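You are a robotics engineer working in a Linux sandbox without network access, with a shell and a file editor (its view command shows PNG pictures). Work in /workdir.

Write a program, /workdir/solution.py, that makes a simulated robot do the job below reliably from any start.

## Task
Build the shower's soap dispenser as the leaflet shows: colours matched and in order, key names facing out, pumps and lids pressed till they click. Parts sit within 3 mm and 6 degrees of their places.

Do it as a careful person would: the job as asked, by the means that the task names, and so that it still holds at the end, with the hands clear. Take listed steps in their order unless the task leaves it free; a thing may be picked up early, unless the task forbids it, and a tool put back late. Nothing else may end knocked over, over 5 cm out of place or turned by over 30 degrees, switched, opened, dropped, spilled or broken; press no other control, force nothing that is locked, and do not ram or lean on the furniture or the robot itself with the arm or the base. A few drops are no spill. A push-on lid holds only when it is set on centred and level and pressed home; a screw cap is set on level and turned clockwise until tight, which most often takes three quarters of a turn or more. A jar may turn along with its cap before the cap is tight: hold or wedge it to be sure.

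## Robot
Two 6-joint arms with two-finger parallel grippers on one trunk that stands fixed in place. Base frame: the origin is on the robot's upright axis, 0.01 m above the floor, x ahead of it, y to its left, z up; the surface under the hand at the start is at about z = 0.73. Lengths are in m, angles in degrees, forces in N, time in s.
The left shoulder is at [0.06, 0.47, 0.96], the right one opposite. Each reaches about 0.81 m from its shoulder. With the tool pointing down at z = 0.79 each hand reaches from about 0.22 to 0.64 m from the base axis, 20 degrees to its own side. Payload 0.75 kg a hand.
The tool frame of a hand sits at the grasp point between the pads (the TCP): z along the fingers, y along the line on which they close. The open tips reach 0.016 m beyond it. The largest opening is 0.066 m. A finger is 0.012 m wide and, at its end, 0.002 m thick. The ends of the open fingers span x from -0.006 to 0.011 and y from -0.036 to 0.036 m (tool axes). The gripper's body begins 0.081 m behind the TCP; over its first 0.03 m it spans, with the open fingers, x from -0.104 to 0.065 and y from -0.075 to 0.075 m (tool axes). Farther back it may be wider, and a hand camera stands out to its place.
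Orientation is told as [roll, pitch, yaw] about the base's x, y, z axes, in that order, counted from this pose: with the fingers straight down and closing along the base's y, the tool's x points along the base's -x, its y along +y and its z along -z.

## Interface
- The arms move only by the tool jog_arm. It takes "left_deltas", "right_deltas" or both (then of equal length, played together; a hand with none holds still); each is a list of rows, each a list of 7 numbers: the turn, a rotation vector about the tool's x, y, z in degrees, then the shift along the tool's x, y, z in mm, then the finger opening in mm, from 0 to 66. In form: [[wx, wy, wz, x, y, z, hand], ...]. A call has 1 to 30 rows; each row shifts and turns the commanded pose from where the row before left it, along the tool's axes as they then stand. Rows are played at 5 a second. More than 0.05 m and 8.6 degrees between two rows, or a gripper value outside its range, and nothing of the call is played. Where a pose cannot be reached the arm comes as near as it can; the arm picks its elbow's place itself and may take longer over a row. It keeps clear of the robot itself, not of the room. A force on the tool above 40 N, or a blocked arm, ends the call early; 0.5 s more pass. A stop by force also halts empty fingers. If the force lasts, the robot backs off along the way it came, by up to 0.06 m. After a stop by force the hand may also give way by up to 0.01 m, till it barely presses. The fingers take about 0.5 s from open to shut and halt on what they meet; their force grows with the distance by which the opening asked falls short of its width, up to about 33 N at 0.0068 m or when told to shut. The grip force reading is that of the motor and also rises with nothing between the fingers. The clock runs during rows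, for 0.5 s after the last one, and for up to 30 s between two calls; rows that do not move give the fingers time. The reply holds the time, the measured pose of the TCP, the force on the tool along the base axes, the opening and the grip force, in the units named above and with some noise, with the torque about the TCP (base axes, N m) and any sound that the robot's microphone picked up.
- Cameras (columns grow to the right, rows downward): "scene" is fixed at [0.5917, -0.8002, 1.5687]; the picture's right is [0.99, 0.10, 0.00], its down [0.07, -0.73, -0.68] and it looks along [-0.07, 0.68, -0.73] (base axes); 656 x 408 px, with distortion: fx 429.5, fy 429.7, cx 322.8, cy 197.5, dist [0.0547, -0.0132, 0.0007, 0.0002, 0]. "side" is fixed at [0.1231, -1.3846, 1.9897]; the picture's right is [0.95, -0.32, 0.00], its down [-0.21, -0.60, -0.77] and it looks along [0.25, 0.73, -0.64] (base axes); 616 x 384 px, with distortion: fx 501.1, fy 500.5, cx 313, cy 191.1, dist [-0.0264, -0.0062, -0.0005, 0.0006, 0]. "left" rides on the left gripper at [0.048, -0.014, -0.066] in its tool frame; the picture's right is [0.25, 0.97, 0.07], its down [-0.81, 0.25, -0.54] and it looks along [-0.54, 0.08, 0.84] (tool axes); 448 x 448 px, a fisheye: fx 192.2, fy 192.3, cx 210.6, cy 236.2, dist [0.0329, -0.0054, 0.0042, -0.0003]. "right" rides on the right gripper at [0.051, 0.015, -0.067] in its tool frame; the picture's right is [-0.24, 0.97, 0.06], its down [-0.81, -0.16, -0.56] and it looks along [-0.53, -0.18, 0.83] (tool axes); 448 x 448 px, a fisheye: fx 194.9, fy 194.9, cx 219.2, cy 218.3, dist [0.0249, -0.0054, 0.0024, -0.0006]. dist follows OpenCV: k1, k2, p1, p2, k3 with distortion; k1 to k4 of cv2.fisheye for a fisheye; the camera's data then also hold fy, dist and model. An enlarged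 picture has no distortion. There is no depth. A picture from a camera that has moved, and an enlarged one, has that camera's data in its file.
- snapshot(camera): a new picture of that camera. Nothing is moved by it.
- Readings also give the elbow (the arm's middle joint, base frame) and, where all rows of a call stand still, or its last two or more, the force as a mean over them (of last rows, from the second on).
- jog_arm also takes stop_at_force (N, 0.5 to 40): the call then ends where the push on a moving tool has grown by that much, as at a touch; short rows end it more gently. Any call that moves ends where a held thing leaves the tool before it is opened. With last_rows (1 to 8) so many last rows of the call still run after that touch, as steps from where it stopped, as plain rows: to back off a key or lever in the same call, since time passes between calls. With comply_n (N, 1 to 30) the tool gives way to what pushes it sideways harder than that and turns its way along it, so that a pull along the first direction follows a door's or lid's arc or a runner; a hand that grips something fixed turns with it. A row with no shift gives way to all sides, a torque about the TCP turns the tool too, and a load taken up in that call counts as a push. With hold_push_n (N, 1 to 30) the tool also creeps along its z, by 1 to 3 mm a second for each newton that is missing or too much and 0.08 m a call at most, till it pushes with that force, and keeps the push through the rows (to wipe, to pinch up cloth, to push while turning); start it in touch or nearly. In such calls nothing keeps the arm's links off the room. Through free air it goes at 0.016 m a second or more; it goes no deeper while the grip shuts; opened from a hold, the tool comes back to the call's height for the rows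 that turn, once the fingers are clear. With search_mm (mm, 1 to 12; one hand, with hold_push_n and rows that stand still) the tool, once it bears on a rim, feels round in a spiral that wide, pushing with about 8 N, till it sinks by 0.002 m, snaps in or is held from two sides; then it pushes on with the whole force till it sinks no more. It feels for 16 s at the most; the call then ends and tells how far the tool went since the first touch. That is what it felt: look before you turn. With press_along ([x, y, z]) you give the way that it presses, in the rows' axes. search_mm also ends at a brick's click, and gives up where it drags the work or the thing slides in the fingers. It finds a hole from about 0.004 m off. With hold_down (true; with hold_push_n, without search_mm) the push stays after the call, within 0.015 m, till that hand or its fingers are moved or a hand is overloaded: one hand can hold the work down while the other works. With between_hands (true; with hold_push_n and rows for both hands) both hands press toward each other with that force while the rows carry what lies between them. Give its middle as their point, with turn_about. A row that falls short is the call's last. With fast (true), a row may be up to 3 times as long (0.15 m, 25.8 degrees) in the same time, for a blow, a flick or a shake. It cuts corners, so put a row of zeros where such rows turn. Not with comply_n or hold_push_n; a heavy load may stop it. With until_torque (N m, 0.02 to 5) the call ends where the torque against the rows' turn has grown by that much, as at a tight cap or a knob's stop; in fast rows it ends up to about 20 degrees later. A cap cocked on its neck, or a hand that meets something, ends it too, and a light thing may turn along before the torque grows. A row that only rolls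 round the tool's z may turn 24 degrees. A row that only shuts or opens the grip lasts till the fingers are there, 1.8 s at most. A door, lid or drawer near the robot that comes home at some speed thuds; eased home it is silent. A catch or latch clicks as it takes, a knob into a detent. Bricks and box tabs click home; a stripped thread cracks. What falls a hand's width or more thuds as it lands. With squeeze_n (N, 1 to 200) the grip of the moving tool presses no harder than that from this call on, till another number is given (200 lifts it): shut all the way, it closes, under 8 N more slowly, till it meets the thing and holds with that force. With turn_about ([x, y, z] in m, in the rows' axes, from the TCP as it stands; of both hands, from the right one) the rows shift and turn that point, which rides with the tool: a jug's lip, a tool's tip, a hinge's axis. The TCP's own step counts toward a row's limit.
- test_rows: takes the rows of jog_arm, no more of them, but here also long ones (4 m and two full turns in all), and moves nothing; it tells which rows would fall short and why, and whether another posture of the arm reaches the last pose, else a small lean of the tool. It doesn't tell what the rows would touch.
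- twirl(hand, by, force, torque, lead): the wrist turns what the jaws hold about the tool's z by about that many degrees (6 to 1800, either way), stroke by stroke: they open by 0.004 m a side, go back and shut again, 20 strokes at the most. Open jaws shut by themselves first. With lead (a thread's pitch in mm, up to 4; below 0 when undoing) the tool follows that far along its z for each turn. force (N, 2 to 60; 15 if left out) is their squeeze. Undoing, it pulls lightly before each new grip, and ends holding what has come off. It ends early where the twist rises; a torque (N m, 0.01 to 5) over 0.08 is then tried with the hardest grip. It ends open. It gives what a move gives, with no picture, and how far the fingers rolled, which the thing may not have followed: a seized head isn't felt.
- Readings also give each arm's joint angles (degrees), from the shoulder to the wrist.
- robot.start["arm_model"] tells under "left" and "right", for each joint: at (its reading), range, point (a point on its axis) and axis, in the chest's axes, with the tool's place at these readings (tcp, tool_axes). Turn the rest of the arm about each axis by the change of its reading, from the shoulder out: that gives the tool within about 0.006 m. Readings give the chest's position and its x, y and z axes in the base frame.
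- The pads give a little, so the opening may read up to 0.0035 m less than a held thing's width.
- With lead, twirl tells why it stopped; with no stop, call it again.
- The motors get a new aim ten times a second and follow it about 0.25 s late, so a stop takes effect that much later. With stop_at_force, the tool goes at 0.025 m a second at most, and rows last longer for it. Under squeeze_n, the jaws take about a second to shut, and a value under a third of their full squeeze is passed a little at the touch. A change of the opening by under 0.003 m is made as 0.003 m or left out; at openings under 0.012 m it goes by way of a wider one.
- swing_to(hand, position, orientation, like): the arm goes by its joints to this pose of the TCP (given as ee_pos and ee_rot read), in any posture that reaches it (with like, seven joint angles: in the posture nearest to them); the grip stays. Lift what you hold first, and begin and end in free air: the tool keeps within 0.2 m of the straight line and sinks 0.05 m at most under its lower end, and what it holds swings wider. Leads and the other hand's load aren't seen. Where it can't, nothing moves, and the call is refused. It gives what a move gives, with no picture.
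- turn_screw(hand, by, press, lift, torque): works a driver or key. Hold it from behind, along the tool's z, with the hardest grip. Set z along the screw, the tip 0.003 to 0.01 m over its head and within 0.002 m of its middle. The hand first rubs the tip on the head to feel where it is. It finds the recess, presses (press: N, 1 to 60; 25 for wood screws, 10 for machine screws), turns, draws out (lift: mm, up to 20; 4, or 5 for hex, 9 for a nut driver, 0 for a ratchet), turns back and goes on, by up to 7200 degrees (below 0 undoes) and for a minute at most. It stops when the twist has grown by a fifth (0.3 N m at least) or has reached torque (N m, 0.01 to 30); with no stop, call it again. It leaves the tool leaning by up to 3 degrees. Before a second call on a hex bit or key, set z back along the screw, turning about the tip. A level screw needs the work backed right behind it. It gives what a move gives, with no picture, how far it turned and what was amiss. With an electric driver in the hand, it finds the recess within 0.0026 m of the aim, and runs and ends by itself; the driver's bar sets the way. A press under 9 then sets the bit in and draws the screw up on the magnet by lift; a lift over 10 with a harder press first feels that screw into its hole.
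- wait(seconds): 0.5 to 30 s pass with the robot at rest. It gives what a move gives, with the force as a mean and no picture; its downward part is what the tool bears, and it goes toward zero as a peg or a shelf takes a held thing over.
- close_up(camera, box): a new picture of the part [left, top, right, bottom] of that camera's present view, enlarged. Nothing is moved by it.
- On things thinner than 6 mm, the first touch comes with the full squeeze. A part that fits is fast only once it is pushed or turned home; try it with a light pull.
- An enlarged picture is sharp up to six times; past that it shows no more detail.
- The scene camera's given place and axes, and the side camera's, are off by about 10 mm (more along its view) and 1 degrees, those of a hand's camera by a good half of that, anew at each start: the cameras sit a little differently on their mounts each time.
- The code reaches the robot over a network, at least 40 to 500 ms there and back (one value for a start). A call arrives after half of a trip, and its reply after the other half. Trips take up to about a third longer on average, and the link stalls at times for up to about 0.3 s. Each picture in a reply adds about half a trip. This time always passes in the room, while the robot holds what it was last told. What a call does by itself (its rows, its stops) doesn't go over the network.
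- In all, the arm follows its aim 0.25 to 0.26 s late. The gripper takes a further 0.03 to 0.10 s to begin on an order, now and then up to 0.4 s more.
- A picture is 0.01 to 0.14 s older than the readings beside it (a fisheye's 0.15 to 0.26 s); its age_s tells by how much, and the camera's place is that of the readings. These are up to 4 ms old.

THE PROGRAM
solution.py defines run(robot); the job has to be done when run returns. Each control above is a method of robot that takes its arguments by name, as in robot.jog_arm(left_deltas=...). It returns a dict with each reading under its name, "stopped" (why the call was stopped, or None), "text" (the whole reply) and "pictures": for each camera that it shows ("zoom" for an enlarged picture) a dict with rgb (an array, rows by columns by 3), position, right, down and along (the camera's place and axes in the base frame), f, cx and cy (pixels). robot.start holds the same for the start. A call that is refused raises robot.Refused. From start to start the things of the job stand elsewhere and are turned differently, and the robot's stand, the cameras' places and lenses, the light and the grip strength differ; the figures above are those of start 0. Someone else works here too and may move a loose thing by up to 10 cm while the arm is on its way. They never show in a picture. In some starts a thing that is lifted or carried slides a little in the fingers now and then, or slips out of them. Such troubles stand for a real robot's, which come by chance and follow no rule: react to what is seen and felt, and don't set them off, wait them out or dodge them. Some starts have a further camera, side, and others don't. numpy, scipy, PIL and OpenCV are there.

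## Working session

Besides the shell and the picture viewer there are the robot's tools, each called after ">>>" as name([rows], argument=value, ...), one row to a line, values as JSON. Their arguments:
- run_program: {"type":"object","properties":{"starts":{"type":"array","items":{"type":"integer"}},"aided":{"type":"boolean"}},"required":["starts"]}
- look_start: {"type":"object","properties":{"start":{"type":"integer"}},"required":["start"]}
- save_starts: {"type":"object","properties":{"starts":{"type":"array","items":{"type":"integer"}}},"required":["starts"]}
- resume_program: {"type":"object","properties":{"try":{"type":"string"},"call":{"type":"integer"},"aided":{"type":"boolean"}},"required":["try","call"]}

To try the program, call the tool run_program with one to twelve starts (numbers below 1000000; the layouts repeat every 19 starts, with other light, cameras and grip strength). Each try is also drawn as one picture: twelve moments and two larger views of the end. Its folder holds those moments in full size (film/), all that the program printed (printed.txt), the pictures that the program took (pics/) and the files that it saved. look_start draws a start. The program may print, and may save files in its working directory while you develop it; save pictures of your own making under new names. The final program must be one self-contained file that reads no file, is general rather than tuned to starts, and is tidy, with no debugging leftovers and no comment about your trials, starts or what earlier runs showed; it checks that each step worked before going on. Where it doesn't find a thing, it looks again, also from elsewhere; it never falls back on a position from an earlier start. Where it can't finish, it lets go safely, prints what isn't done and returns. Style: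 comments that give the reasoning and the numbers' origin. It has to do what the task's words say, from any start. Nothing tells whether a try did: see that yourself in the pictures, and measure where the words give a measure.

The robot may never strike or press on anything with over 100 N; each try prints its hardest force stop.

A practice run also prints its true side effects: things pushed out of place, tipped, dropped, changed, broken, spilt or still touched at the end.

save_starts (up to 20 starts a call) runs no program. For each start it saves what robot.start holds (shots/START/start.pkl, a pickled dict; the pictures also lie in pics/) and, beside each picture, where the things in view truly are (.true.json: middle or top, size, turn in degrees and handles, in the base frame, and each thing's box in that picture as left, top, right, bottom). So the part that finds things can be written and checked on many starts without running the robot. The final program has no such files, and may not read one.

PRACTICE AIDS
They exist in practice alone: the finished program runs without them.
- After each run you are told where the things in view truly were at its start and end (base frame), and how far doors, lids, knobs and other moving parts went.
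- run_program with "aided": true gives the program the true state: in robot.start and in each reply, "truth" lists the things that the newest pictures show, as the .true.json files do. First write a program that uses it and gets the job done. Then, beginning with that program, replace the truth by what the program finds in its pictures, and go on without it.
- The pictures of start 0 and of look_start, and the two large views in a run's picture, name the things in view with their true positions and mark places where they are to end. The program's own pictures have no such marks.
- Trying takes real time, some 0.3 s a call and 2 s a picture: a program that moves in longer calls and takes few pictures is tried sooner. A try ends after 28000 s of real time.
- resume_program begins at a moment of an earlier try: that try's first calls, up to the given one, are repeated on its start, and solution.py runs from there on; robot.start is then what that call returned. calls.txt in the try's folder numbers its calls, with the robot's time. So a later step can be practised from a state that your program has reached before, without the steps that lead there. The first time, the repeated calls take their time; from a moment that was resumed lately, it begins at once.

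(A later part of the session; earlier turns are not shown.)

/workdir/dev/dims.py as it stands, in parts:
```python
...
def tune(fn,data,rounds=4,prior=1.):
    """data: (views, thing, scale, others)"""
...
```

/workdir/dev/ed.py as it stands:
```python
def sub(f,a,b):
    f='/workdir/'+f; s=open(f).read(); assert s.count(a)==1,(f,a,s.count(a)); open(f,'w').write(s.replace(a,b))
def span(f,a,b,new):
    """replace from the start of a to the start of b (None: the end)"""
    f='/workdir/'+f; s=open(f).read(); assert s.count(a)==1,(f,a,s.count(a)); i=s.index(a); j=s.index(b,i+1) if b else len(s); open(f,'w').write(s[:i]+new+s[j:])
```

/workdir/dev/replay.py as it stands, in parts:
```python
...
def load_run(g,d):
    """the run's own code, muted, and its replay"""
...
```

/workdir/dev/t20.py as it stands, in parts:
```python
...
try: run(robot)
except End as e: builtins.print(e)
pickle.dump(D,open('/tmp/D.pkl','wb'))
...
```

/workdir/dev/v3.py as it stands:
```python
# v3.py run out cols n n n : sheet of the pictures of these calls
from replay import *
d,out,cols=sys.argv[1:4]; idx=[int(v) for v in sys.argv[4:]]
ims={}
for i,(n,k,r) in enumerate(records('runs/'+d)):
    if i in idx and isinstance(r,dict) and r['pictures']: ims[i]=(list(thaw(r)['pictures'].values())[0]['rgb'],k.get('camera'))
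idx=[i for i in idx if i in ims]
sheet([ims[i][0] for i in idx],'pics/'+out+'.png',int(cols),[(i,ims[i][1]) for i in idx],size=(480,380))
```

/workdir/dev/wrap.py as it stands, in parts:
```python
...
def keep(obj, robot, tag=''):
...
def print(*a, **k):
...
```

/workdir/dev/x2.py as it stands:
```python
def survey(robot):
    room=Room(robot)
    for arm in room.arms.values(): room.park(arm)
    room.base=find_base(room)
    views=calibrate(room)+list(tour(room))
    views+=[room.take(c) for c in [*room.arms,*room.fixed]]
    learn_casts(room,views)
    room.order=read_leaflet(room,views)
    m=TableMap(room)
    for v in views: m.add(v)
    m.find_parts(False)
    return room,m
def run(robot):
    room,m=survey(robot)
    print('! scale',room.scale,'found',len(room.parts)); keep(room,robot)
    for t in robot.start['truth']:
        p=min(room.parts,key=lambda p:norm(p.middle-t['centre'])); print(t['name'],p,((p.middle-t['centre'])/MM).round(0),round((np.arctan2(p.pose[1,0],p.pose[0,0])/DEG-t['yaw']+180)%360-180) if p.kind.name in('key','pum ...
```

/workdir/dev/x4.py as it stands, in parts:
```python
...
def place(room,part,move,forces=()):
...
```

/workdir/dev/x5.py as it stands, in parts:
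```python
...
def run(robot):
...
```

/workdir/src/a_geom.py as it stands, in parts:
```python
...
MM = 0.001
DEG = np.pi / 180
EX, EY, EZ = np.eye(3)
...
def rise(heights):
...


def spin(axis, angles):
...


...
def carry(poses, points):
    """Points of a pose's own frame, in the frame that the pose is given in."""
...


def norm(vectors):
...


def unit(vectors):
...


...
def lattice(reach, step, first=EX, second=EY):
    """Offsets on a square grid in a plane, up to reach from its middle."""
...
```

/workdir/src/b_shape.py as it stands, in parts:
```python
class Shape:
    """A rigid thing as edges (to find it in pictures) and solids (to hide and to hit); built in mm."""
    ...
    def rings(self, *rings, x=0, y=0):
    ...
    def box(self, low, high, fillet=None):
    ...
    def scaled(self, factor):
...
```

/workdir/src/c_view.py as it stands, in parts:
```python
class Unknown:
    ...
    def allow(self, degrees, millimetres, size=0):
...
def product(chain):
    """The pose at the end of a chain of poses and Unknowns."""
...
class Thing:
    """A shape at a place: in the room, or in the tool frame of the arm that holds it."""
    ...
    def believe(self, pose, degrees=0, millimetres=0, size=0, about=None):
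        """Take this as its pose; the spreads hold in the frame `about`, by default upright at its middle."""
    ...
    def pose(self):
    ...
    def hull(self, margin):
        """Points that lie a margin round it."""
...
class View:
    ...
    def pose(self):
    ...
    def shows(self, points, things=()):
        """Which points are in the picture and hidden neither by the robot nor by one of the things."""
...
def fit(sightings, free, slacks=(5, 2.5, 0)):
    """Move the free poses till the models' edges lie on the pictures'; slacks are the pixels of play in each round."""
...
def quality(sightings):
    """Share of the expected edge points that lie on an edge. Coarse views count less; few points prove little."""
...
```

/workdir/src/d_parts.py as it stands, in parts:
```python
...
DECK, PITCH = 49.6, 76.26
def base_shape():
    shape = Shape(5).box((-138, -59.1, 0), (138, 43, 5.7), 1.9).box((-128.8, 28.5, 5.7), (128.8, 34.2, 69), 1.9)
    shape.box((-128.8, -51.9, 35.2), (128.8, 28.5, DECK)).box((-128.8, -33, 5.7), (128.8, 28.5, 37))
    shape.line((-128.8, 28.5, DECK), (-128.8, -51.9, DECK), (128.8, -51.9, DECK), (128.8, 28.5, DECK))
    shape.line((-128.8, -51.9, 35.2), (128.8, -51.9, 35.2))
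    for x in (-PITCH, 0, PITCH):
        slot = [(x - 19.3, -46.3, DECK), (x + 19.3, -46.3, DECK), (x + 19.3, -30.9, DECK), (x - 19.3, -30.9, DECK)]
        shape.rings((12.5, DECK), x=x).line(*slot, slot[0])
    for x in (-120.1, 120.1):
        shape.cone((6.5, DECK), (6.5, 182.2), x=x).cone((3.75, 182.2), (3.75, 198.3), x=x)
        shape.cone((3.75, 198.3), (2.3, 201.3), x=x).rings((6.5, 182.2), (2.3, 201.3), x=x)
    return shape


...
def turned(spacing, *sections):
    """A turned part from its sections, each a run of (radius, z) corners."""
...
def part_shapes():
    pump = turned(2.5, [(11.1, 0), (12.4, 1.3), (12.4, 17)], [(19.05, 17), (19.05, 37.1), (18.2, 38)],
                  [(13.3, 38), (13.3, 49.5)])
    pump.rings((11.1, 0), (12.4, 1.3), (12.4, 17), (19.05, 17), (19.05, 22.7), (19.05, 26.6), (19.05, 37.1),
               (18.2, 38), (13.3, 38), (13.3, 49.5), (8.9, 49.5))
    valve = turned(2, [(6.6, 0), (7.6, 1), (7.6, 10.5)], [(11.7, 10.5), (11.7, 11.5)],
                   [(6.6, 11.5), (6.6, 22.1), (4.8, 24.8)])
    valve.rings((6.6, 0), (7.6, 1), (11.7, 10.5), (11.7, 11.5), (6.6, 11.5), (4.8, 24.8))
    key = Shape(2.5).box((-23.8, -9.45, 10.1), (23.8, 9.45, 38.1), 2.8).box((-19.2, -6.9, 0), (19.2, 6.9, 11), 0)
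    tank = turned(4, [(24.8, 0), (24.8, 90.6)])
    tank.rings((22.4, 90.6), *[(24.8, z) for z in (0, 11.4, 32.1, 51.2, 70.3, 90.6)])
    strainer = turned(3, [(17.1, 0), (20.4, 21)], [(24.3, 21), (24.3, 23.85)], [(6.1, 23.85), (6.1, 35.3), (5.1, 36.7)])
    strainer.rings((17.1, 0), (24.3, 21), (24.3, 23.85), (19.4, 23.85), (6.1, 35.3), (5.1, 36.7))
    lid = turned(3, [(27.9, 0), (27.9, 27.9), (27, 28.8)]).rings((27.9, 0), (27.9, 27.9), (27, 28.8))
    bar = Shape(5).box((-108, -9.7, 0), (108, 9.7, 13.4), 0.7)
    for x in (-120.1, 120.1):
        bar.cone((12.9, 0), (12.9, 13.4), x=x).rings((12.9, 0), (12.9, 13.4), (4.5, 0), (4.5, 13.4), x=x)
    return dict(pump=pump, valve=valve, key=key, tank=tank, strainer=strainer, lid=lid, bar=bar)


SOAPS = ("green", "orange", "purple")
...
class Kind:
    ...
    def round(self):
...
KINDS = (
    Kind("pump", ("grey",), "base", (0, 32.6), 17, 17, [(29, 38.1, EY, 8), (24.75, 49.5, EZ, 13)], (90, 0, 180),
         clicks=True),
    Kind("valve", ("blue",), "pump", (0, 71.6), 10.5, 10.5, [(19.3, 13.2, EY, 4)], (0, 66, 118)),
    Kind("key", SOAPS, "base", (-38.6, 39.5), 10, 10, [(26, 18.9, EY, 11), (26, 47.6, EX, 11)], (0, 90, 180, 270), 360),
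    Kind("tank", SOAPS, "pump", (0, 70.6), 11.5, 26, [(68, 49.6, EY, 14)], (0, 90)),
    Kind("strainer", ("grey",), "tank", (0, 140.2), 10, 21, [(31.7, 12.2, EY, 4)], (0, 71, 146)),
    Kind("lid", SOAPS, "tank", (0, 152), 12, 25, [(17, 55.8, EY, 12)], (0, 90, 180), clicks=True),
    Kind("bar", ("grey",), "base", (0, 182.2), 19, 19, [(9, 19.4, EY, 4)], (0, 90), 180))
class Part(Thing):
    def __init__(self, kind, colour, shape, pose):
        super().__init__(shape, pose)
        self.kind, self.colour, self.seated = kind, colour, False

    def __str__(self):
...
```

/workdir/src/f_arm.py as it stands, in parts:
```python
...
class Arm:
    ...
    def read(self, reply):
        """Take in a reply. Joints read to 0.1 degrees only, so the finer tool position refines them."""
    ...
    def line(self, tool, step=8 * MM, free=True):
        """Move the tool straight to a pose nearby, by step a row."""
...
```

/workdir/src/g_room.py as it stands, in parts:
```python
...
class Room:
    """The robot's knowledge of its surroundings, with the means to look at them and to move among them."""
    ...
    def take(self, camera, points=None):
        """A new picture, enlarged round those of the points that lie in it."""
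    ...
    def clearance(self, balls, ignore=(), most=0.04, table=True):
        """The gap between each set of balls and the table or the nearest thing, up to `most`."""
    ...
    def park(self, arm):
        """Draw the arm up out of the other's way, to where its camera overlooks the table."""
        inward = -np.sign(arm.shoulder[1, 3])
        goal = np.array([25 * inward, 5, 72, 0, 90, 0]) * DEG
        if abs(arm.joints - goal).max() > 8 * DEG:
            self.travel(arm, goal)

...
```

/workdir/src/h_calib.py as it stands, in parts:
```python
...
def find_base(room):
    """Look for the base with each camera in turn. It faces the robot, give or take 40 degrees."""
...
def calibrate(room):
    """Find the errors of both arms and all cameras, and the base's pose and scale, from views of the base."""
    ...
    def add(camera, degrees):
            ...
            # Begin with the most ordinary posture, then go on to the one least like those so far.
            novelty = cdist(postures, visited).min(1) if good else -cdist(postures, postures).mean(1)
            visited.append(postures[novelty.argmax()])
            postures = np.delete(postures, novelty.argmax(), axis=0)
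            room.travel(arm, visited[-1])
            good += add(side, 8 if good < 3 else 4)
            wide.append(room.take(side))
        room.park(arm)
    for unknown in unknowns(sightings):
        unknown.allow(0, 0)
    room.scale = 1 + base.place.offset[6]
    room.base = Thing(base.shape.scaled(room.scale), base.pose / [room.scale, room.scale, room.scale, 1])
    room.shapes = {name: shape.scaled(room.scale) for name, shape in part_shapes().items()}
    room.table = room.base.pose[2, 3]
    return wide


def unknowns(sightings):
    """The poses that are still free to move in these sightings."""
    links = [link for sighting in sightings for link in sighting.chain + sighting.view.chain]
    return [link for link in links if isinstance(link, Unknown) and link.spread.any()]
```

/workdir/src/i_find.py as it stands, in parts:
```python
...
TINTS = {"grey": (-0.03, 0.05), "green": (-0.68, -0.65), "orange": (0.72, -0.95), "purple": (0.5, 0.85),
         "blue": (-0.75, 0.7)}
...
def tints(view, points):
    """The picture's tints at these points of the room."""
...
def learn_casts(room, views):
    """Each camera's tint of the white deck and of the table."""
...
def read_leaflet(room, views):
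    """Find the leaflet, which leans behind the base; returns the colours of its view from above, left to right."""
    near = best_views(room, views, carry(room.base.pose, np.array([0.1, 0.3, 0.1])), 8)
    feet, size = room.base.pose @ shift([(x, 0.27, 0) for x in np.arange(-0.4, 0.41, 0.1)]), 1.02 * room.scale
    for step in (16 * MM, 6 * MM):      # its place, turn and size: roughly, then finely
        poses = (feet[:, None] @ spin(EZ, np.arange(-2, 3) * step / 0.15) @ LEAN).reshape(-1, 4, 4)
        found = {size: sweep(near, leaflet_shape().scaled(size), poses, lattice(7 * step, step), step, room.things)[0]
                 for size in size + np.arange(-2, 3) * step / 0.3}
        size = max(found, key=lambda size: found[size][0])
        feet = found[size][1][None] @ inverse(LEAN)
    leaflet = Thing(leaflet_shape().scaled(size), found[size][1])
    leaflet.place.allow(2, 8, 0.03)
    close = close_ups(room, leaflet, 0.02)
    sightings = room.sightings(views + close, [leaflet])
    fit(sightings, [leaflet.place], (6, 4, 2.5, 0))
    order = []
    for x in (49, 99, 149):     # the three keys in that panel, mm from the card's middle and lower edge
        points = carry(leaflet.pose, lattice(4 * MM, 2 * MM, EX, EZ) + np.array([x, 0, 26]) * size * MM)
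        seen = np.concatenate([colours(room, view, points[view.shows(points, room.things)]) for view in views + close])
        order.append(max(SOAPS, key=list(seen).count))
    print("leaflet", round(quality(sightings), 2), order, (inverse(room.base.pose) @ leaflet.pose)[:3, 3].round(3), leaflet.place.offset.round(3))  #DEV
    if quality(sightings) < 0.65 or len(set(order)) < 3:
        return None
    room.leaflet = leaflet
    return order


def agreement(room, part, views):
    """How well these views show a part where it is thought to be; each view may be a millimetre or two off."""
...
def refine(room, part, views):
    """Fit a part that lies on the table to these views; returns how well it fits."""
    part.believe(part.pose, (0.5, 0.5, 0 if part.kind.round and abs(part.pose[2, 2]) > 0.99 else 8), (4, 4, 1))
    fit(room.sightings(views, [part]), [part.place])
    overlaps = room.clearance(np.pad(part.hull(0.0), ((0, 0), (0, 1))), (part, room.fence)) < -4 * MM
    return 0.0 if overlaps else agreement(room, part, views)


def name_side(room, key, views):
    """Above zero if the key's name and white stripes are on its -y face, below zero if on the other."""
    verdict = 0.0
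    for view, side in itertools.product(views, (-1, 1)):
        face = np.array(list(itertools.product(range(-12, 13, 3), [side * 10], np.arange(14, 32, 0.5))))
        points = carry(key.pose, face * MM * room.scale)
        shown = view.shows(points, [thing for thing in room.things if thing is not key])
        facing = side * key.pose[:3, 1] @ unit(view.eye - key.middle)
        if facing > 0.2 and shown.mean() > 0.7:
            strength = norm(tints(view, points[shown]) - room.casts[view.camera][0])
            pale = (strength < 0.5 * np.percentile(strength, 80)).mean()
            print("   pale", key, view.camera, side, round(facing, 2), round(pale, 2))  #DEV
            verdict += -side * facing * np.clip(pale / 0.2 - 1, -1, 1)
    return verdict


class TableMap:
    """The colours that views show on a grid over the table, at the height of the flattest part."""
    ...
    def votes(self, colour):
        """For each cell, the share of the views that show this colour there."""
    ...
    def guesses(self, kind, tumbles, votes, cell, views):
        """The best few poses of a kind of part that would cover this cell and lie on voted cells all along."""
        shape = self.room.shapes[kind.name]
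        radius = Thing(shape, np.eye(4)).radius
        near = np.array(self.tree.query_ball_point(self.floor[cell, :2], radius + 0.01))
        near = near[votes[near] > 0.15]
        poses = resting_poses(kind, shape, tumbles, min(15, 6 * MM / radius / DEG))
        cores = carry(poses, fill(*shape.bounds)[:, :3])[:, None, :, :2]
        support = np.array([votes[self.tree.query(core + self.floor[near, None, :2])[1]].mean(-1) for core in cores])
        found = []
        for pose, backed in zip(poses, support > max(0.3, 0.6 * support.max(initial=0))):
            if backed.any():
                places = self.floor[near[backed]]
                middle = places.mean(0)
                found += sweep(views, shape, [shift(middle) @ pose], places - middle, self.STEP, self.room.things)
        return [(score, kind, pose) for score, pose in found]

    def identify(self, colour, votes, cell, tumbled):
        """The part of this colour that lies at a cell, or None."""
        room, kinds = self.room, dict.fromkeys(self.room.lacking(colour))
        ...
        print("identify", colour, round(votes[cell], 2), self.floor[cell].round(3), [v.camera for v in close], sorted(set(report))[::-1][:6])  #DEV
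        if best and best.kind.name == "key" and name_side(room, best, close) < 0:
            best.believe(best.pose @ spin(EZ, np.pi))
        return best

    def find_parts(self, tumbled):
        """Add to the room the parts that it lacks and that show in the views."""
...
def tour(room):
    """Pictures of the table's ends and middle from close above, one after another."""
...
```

View /workdir/pics/a1.png

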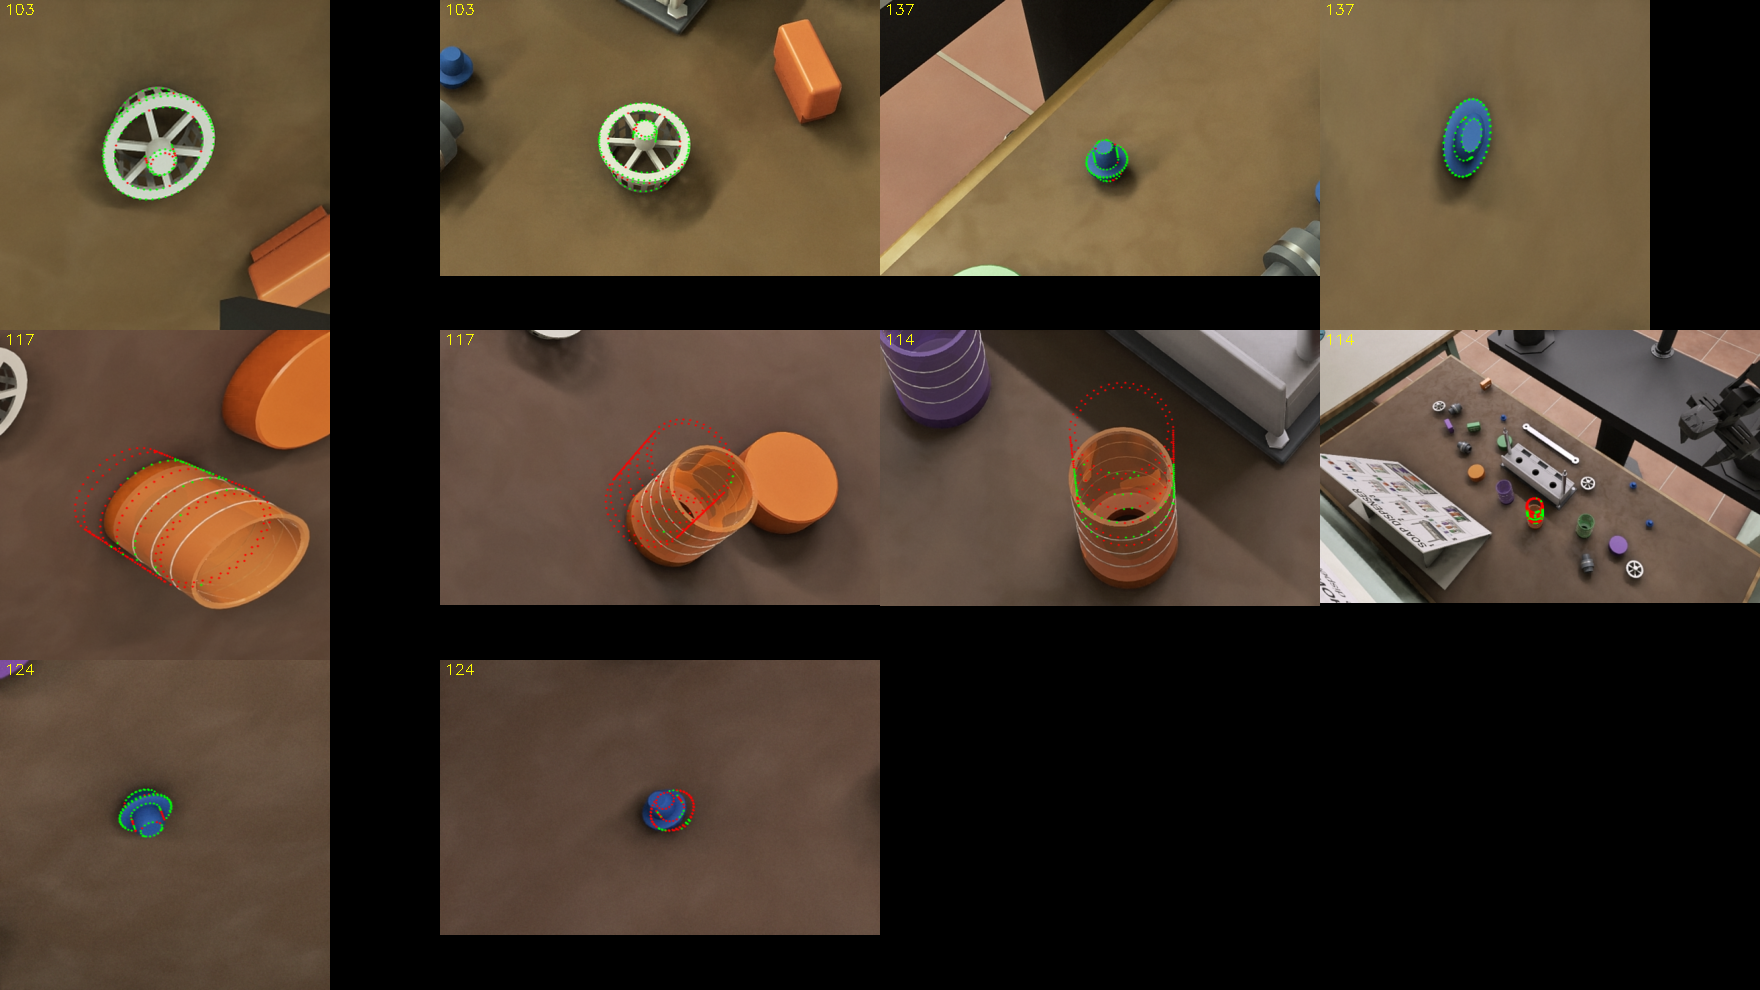

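```bash
cd /workdir && grep -n "def tune" -A22 dev/dims.py | cut -c1-260; python3 dev/v3.py 018_start0 a1 4 58 64 65 72 73 90 91 121
```

```text
26:def tune(fn,data,rounds=4,prior=1.):
27-    """data: (views, thing, scale, others)"""
28-    p=np.array(fn.__defaults__,float); p+=np.random.default_rng(0).uniform(.001,.02,len(p)); p0=p.copy(); n=len(p)
29-    for it in range(rounds):
30-        A=np.eye(n)/prior**2; b=(p-p0)/prior**2; Q=[]; shapes=[fn(*(p+1e-4*e)) for e in np.eye(n)]; S0=fn(*p); hits={}
31-        for views,t,sc,oth in data:
32-            t.shape=S0.scaled(sc); ss=[s for s in (Sighting(v,t,oth) for v in views) if len(s.points)>5]
33-            fit(ss,[t.place],(5,2.5,0) if it<2 else (2,0)); Q.append(quality(ss))
34-            if Q[-1]<.4: continue
35-            M=np.zeros((n+7,n+7)); M[n:,n:]=np.eye(7); v=np.r_[np.zeros(n),t.place.offset/(t.place.spread+1e-12)]
36-            for s in ss:
37-                s.search(10); e,w=s.misfit([4,2,1,0][min(it,3)]); T=s.in_camera(); eye=inverse(T)[:3,3]
38-                P=t.shape.edges(eye)[0]; idx=cdist(s.points,P).argmin(1)
39-                for i,k in zip(idx,w):
40-                    if i<len(S0.points): hits.setdefault((round(np.hypot(*P[i,:2])/sc/MM,1),round(P[i,2]/sc/MM,1)),[]).append(k>.2)
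41-                w=w/s.noise**2/6
42-                J=np.array([((s.view.project(carry(T,sh.scaled(sc).edges(eye)[0][idx]))-s.pixels)*s.normals).sum(1)/1e-4 for sh in shapes]).T
43-                J=np.c_[J,s.slopes([t.place])[t.place]]; M+=J.T*w@J; v+=J.T@(w*e)
44-            K=M[:n,n:]@np.linalg.inv(M[n:,n:]); A+=M[:n,:n]-K@M[n:,:n]; b+=v[:n]-K@v[n:]
45-        p=p-np.linalg.solve(A,b)
46-    print(fn.__name__,' '.join('%s=%.2f(%.2f)'%x for x in zip(fn.__code__.co_varnames,p,np.sqrt(np.diag(np.linalg.inv(A))))),'\n  q',np.round(Q,2))
47-    if len(hits)<20: print('  rings',{tuple(map(float,k)):round(float(np.mean(v)),2) for k,v in sorted(hits.items(),key=lambda x:x[0][::-1])})
48-    return p
```

View /workdir/pics/a1.png

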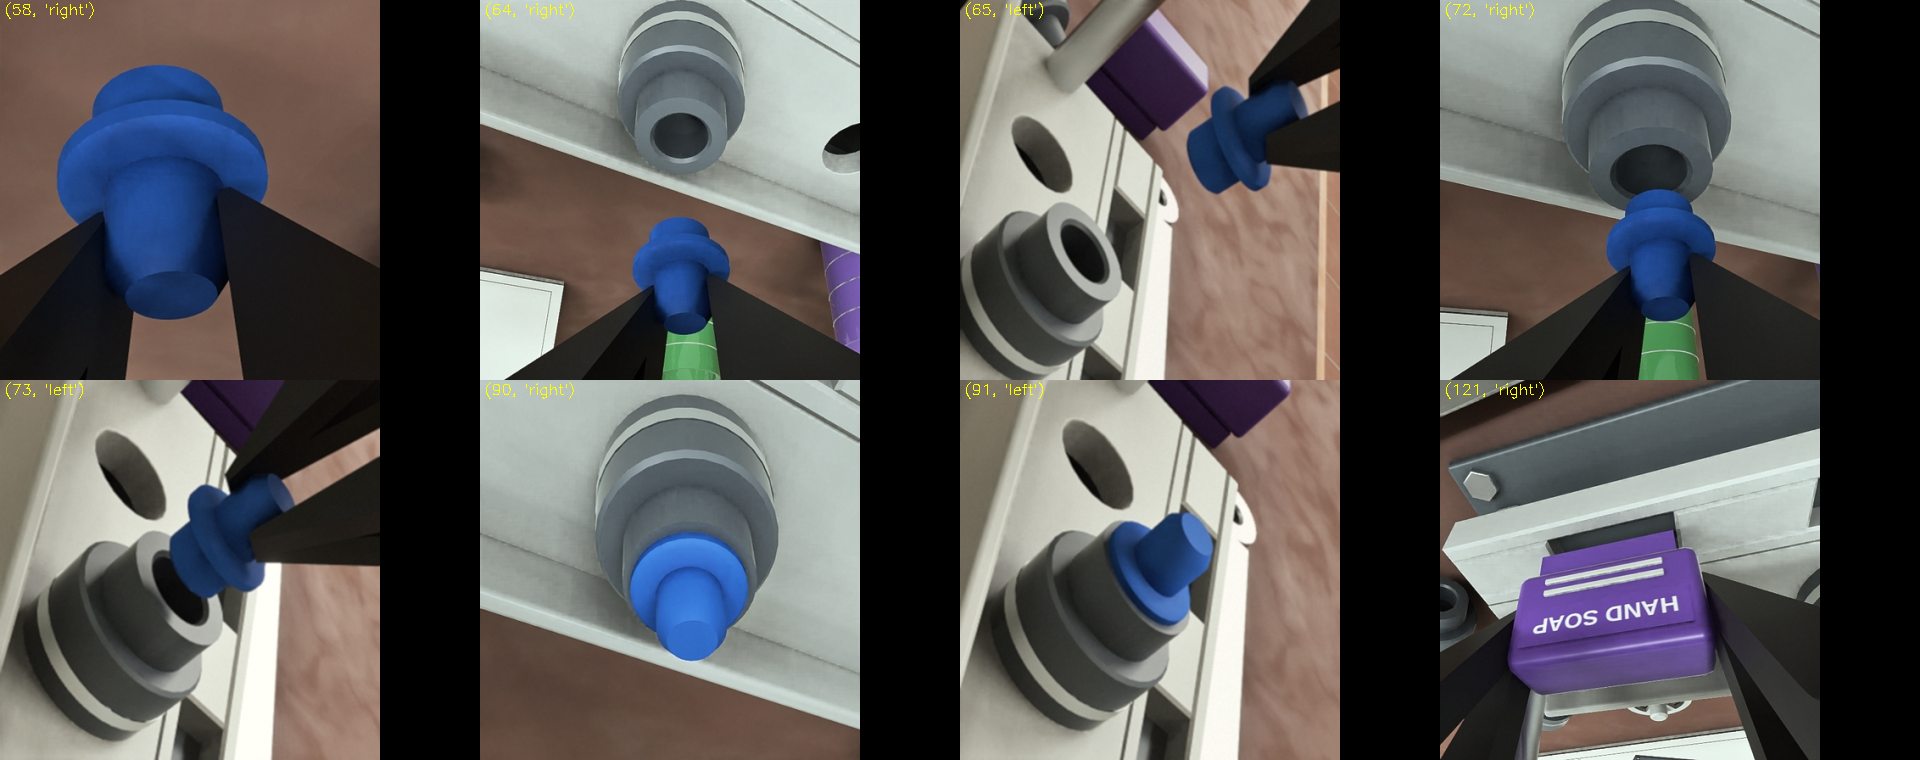

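```bash
cd /workdir && cat > dev/dims3.py <<'EOF'
from replay import *
import copy
t=open('dev/dims.py').read(); t=t[t.index('def tune'):]; t=t[:t.index('    return p')+13].replace('print(','builtins.print(')
robot=load_run(globals(),'018_start0'); exec(t); data={}; r0=restore
def restore(*a):
    global room; room=r0(*a); return room
def show(name,views,ss):
    s=ss[-1]; kind=next(n for n,sh in room.shapes.items() if sh is s.shape); vs=[]
    for v in views:
        v=copy.copy(v); v.chain=[v.pose]; v.balls=v.balls*[1,1,1,.85]-[0,0,0,.001]; vs.append(v)
    oth=[Thing(x.shape,x.pose) for x in room.things if norm(x.pose[:3,3]-product(s.chain)[:3,3])>1e-4]
    if name not in('in','pressed') and not (name=='free' and kind=='key'):
        data.setdefault(kind,[]).append((vs,Thing(s.shape,product(s.chain),3,2),room.scale,oth))
        if kind in('key','pump') and name!='held' and len(vs)>1: data.setdefault('base',[]).append((vs,Thing(room.base.shape,room.base.pose,.1,.3),room.scale,oth[1:]+[Thing(s.shape,product(s.chain))]))
run(robot)
def valve(r0=6.6,c=1,r1=7.6,z1=9.2,r2=11.7,z2=11.4,r3=6.6,z3=22.1,r4=4.8,z4=24.8):
    return turned(2,[(r0,0),(r1,c),(r1,z1)],[(r2,z1),(r2,z2)],[(r3,z2),(r3,z3),(r4,z4)]).rings((r0,0),(r1,c),(r2,z1),(r2,z2),(r3,z2),(r4,z4))
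def key(a=23.8,b=9.45,z=10.1,h=38.1,f=2.8,c=19.2,d=6.9):
    return Shape(2.5).box((-a,-b,z),(a,b,h),f).box((-c,-d,0),(c,d,11),0)
def base(w=19.3,y0=-46.3,y1=-30.9,r=12.5,pitch=76.26):
    shape=Shape(5).box((-138,-59.1,0),(138,43,5.7),1.9).box((-128.8,28.5,5.7),(128.8,34.2,69),1.9).box((-128.8,-51.9,35.2),(128.8,28.5,DECK)).line((-128.8,28.5,DECK),(-128.8,-51.9,DECK),(128.8,-51.9,DECK),(128.8,28.5,DECK))
    for x in(-pitch,0,pitch):
        slot=[(x-w,y0,DECK),(x+w,y0,DECK),(x+w,y1,DECK),(x-w,y1,DECK)]; shape.rings((r,DECK),x=x).line(*slot,slot[0])
    return shape
def lid(r=27.9,z=27.9,r2=27,h=28.8): return turned(3,[(r,0),(r,z),(r2,h)]).rings((r,0),(r,z),(r2,h))
for f in(valve,key,base,lid): tune(f,data[f.__name__],5)
EOF
python3 dev/dims3.py
```

```text
valve r0=7.05(0.14) c=0.27(0.19) r1=7.30(0.07) z1=9.25(0.17) r2=11.42(0.04) z2=11.17(0.17) r3=6.37(0.06) z3=21.95(0.44) r4=4.70(0.09) z4=24.47(0.17) 
  q [0.89 0.64 0.75 0.76 0.87]
  rings {(7.0, 0.0): 0.96, (7.3, 0.3): 0.95, (11.4, 9.3): 0.94, (6.4, 11.2): 0.66, (11.4, 11.2): 0.79, (4.7, 24.5): 0.79}
key a=23.78(0.10) b=9.62(0.18) z=9.75(0.25) h=37.66(0.25) f=2.88(0.57) c=19.15(0.11) d=7.36(0.12) 
  q [0.87 0.9  0.91 0.87]
  rings {}
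base w=19.14(0.08) y0=-46.40(0.06) y1=-30.69(0.07) r=12.53(0.08) pitch=76.33(0.13) 
  q [0.93 0.89 0.91 0.91 0.91]
lid r=27.92(0.03) z=27.69(0.08) r2=26.80(0.07) h=28.85(0.08) 
  q [0.91 0.86 0.87 0.87 0.91]
  rings {(27.9, 0.0): 0.96, (27.9, 27.7): 0.91, (26.8, 28.9): 0.9}
```

```bash
cd /workdir && cat > /tmp/e.py <<'EOF'
exec(open('dev/ed.py').read())
span('src/d_parts.py','    valve = turned(','    tank = turned','''    valve = turned(2, [(7.3, 0), (7.3, 9.3)], [(11.4, 9.3), (11.4, 11.2)], [(6.4, 11.2), (6.4, 22), (4.7, 24.5)])
    valve.rings((7.2, 0), (11.4, 9.3), (11.4, 11.2), (6.4, 11.2), (4.7, 24.5))
    key = Shape(2.5).box((-23.8, -9.55, 9.8), (23.8, 9.55, 37.8), 2.85).box((-19.15, -7.3, 0), (19.15, 7.3, 11), 0)
''')
sub('src/d_parts.py','[(27.9, 0), (27.9, 27.9), (27, 28.8)]).rings((27.9, 0), (27.9, 27.9), (27, 28.8))','[(27.9, 0), (27.9, 27.7), (26.8, 28.8)]).rings((27.9, 0), (27.9, 27.7), (26.8, 28.8))')
sub('src/d_parts.py','slot = [(x - 19.3, -46.3, DECK), (x + 19.3, -46.3, DECK), (x + 19.3, -30.9, DECK), (x - 19.3, -30.9, DECK)]','slot = [(x - 19.2, -46.4, DECK), (x + 19.2, -46.4, DECK), (x + 19.2, -30.7, DECK), (x - 19.2, -30.7, DECK)]')
sub('src/d_parts.py','(0, 32.6)','(0, 33.1)'); sub('src/d_parts.py','(0, 71.6), 10.5, 10.5, [(19.3, 13.2, EY, 4)]','(0, 73.3), 9.3, 9.3, [(19, 12.8, EY, 4)]')
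sub('src/d_parts.py','(-38.6, 39.5), 10, 10','(-38.55, 40), 9.6, 9.6'); sub('src/d_parts.py','(0, 70.6)','(0, 71.4)'); sub('src/d_parts.py','(0, 140.2)','(0, 140.7)'); sub('src/d_parts.py','(0, 152)','(0, 151)')
sub('src/g_room.py','goal = np.array([25 * inward, 5, 72, 0, 90, 0]) * DEG','goal = np.array([25 * inward, -30, 100, 0, 60, 0]) * DEG')
sub('src/g_room.py','Draw the arm up out of','Draw the arm back out of')

span('src/h_calib.py','''    for unknown in unknowns(sightings):
        unknown.allow(0, 0)''','def unknowns','''    room.scale = 1 + base.place.offset[6]
    base.place.allow(0, 0)
    room.base = Thing(base.shape.scaled(room.scale), base.pose / [room.scale, room.scale, room.scale, 1])
    room.shapes = {name: shape.scaled(room.scale) for name, shape in part_shapes().items()}
    room.table = room.base.pose[2, 3]
    return sightings, wide


def adjust(room, sightings):
    """Refine the calibration with the parts, which lie level with the base all over the table; then fix it."""
    for part in room.parts:
        part.believe(rise(room.table - part.hull(0.0)[:, 2].min()) @ part.pose, (0, 0, 3 * part.turnable), (5, 5, 0.1))
        sightings = sightings + room.sightings(part.views, [part])
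    fit(sightings, unknowns(sightings), (12, 6, 3, 0))
    print("adjust", round(quality(sightings), 2), np.round(sorted(quality([s]) for s in sightings if s.detail.sum() > 30)[:6], 2), [a.stand.offset.round(3) for a in room.arms.values()])  #DEV
    for unknown in unknowns(sightings):
        unknown.allow(0, 0)


''')
sub('src/d_parts.py','''        self.kind, self.colour, self.seated = kind, colour, False
''','''        self.kind, self.colour, self.seated, self.views = kind, colour, False, []

    @property
    def turnable(self):
        """Whether a turn about the upright would show."""
        return not self.kind.round or abs(self.pose[2, 2]) < 0.98
''')
span('src/i_find.py','    order = []\n','    print("leaflet"','''    hues = np.zeros((3, 2))
    for hue, x in zip(hues, (49, 99, 149)):     # the three keys in that panel, mm from the card's middle and foot
        points = carry(leaflet.pose, lattice(4 * MM, 2 * MM, EX, EZ) + np.array([x, 0, 26]) * size * MM)
        for view in views + close:
            hue += (tints(view, points[view.shows(points, room.things)]) - room.casts[view.camera][0]).sum(0)
    order = [max(SOAPS, key=lambda soap: hue @ unit(np.array(TINTS[soap]))) for hue in hues]
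''')
span('src/i_find.py','    part.believe(part.pose, (0.5, 0.5, 0 if','def name_side','''    part.believe(part.pose, (0.5, 0.5, 8 * part.turnable), (4, 4, 1))
    fit(room.sightings(views, [part]), [part.place])
    gap = room.clearance(np.pad(part.hull(0.0), ((0, 0), (0, 1))), (part, room.fence), table=False)
    return agreement(room, part, views) if gap > -5 * MM else 0.0


''')
sub('src/i_find.py','''        near = near[votes[near] > 0.15]
''','')
sub('src/i_find.py','''support > max(0.3, 0.6 * support.max(initial=0))):''','''support > max(0.15, np.sort(support, axis=None)[-1500:][0])):''')
sub('src/i_find.py','''        if best and best.kind.name == "key" and name_side(room, best, close) < 0:
            best.believe(best.pose @ spin(EZ, np.pi))
''','''        if best:
            best.views = views
            if best.kind.name == "key" and name_side(room, best, close) < 0:
                best.believe(best.pose @ spin(EZ, np.pi))
''')
open('dev/x2.py','w').write('''def survey(robot):
    room=Room(robot)
    for arm in room.arms.values(): room.park(arm)
    room.base=find_base(room)
    sightings,views=calibrate(room); views+=list(tour(room))
    views+=[room.take(c) for c in [*room.arms,*room.fixed]]
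    learn_casts(room,views)
    room.order=read_leaflet(room,views)
    m=TableMap(room)
    for v in views: m.add(v)
    m.find_parts(False)
    adjust(room,sightings)
    room.fence=Thing(Shape().box((-800,-900,0),(-680,600,900)).box((-900,480,0),(900,600,900)),room.base.pose)
    for p in room.parts: p.views=[]
    return room,m
def run(robot):
    room,m=survey(robot); keep(room,robot); E=[]; bad=[]
    for t in robot.start['truth']:
        p=min(room.parts,key=lambda p:norm(p.middle-t['centre'])); E.append((p.middle-t['centre'])/MM)
        y=(np.arctan2(p.pose[1,0],p.pose[0,0])/DEG-t['yaw']+90*(p.kind.name=='pump')+180)%360-180
        if p.kind.name not in t['name'] or norm(E[-1])>12 or p.kind.name in('key','pump') and abs(y)>4: bad.append((t['name'],str(p),E[-1].round(),round(y)))
    print('! scale %.3f'%room.scale,'found',len(room.parts),room.order,np.median(E,0).round(1),np.median(abs(E-np.median(E,0)),0).round(1),bad)
''')
EOF
python3 /tmp/e.py && dev/mk.sh dev/x2.py
```

```text
(no output)
```

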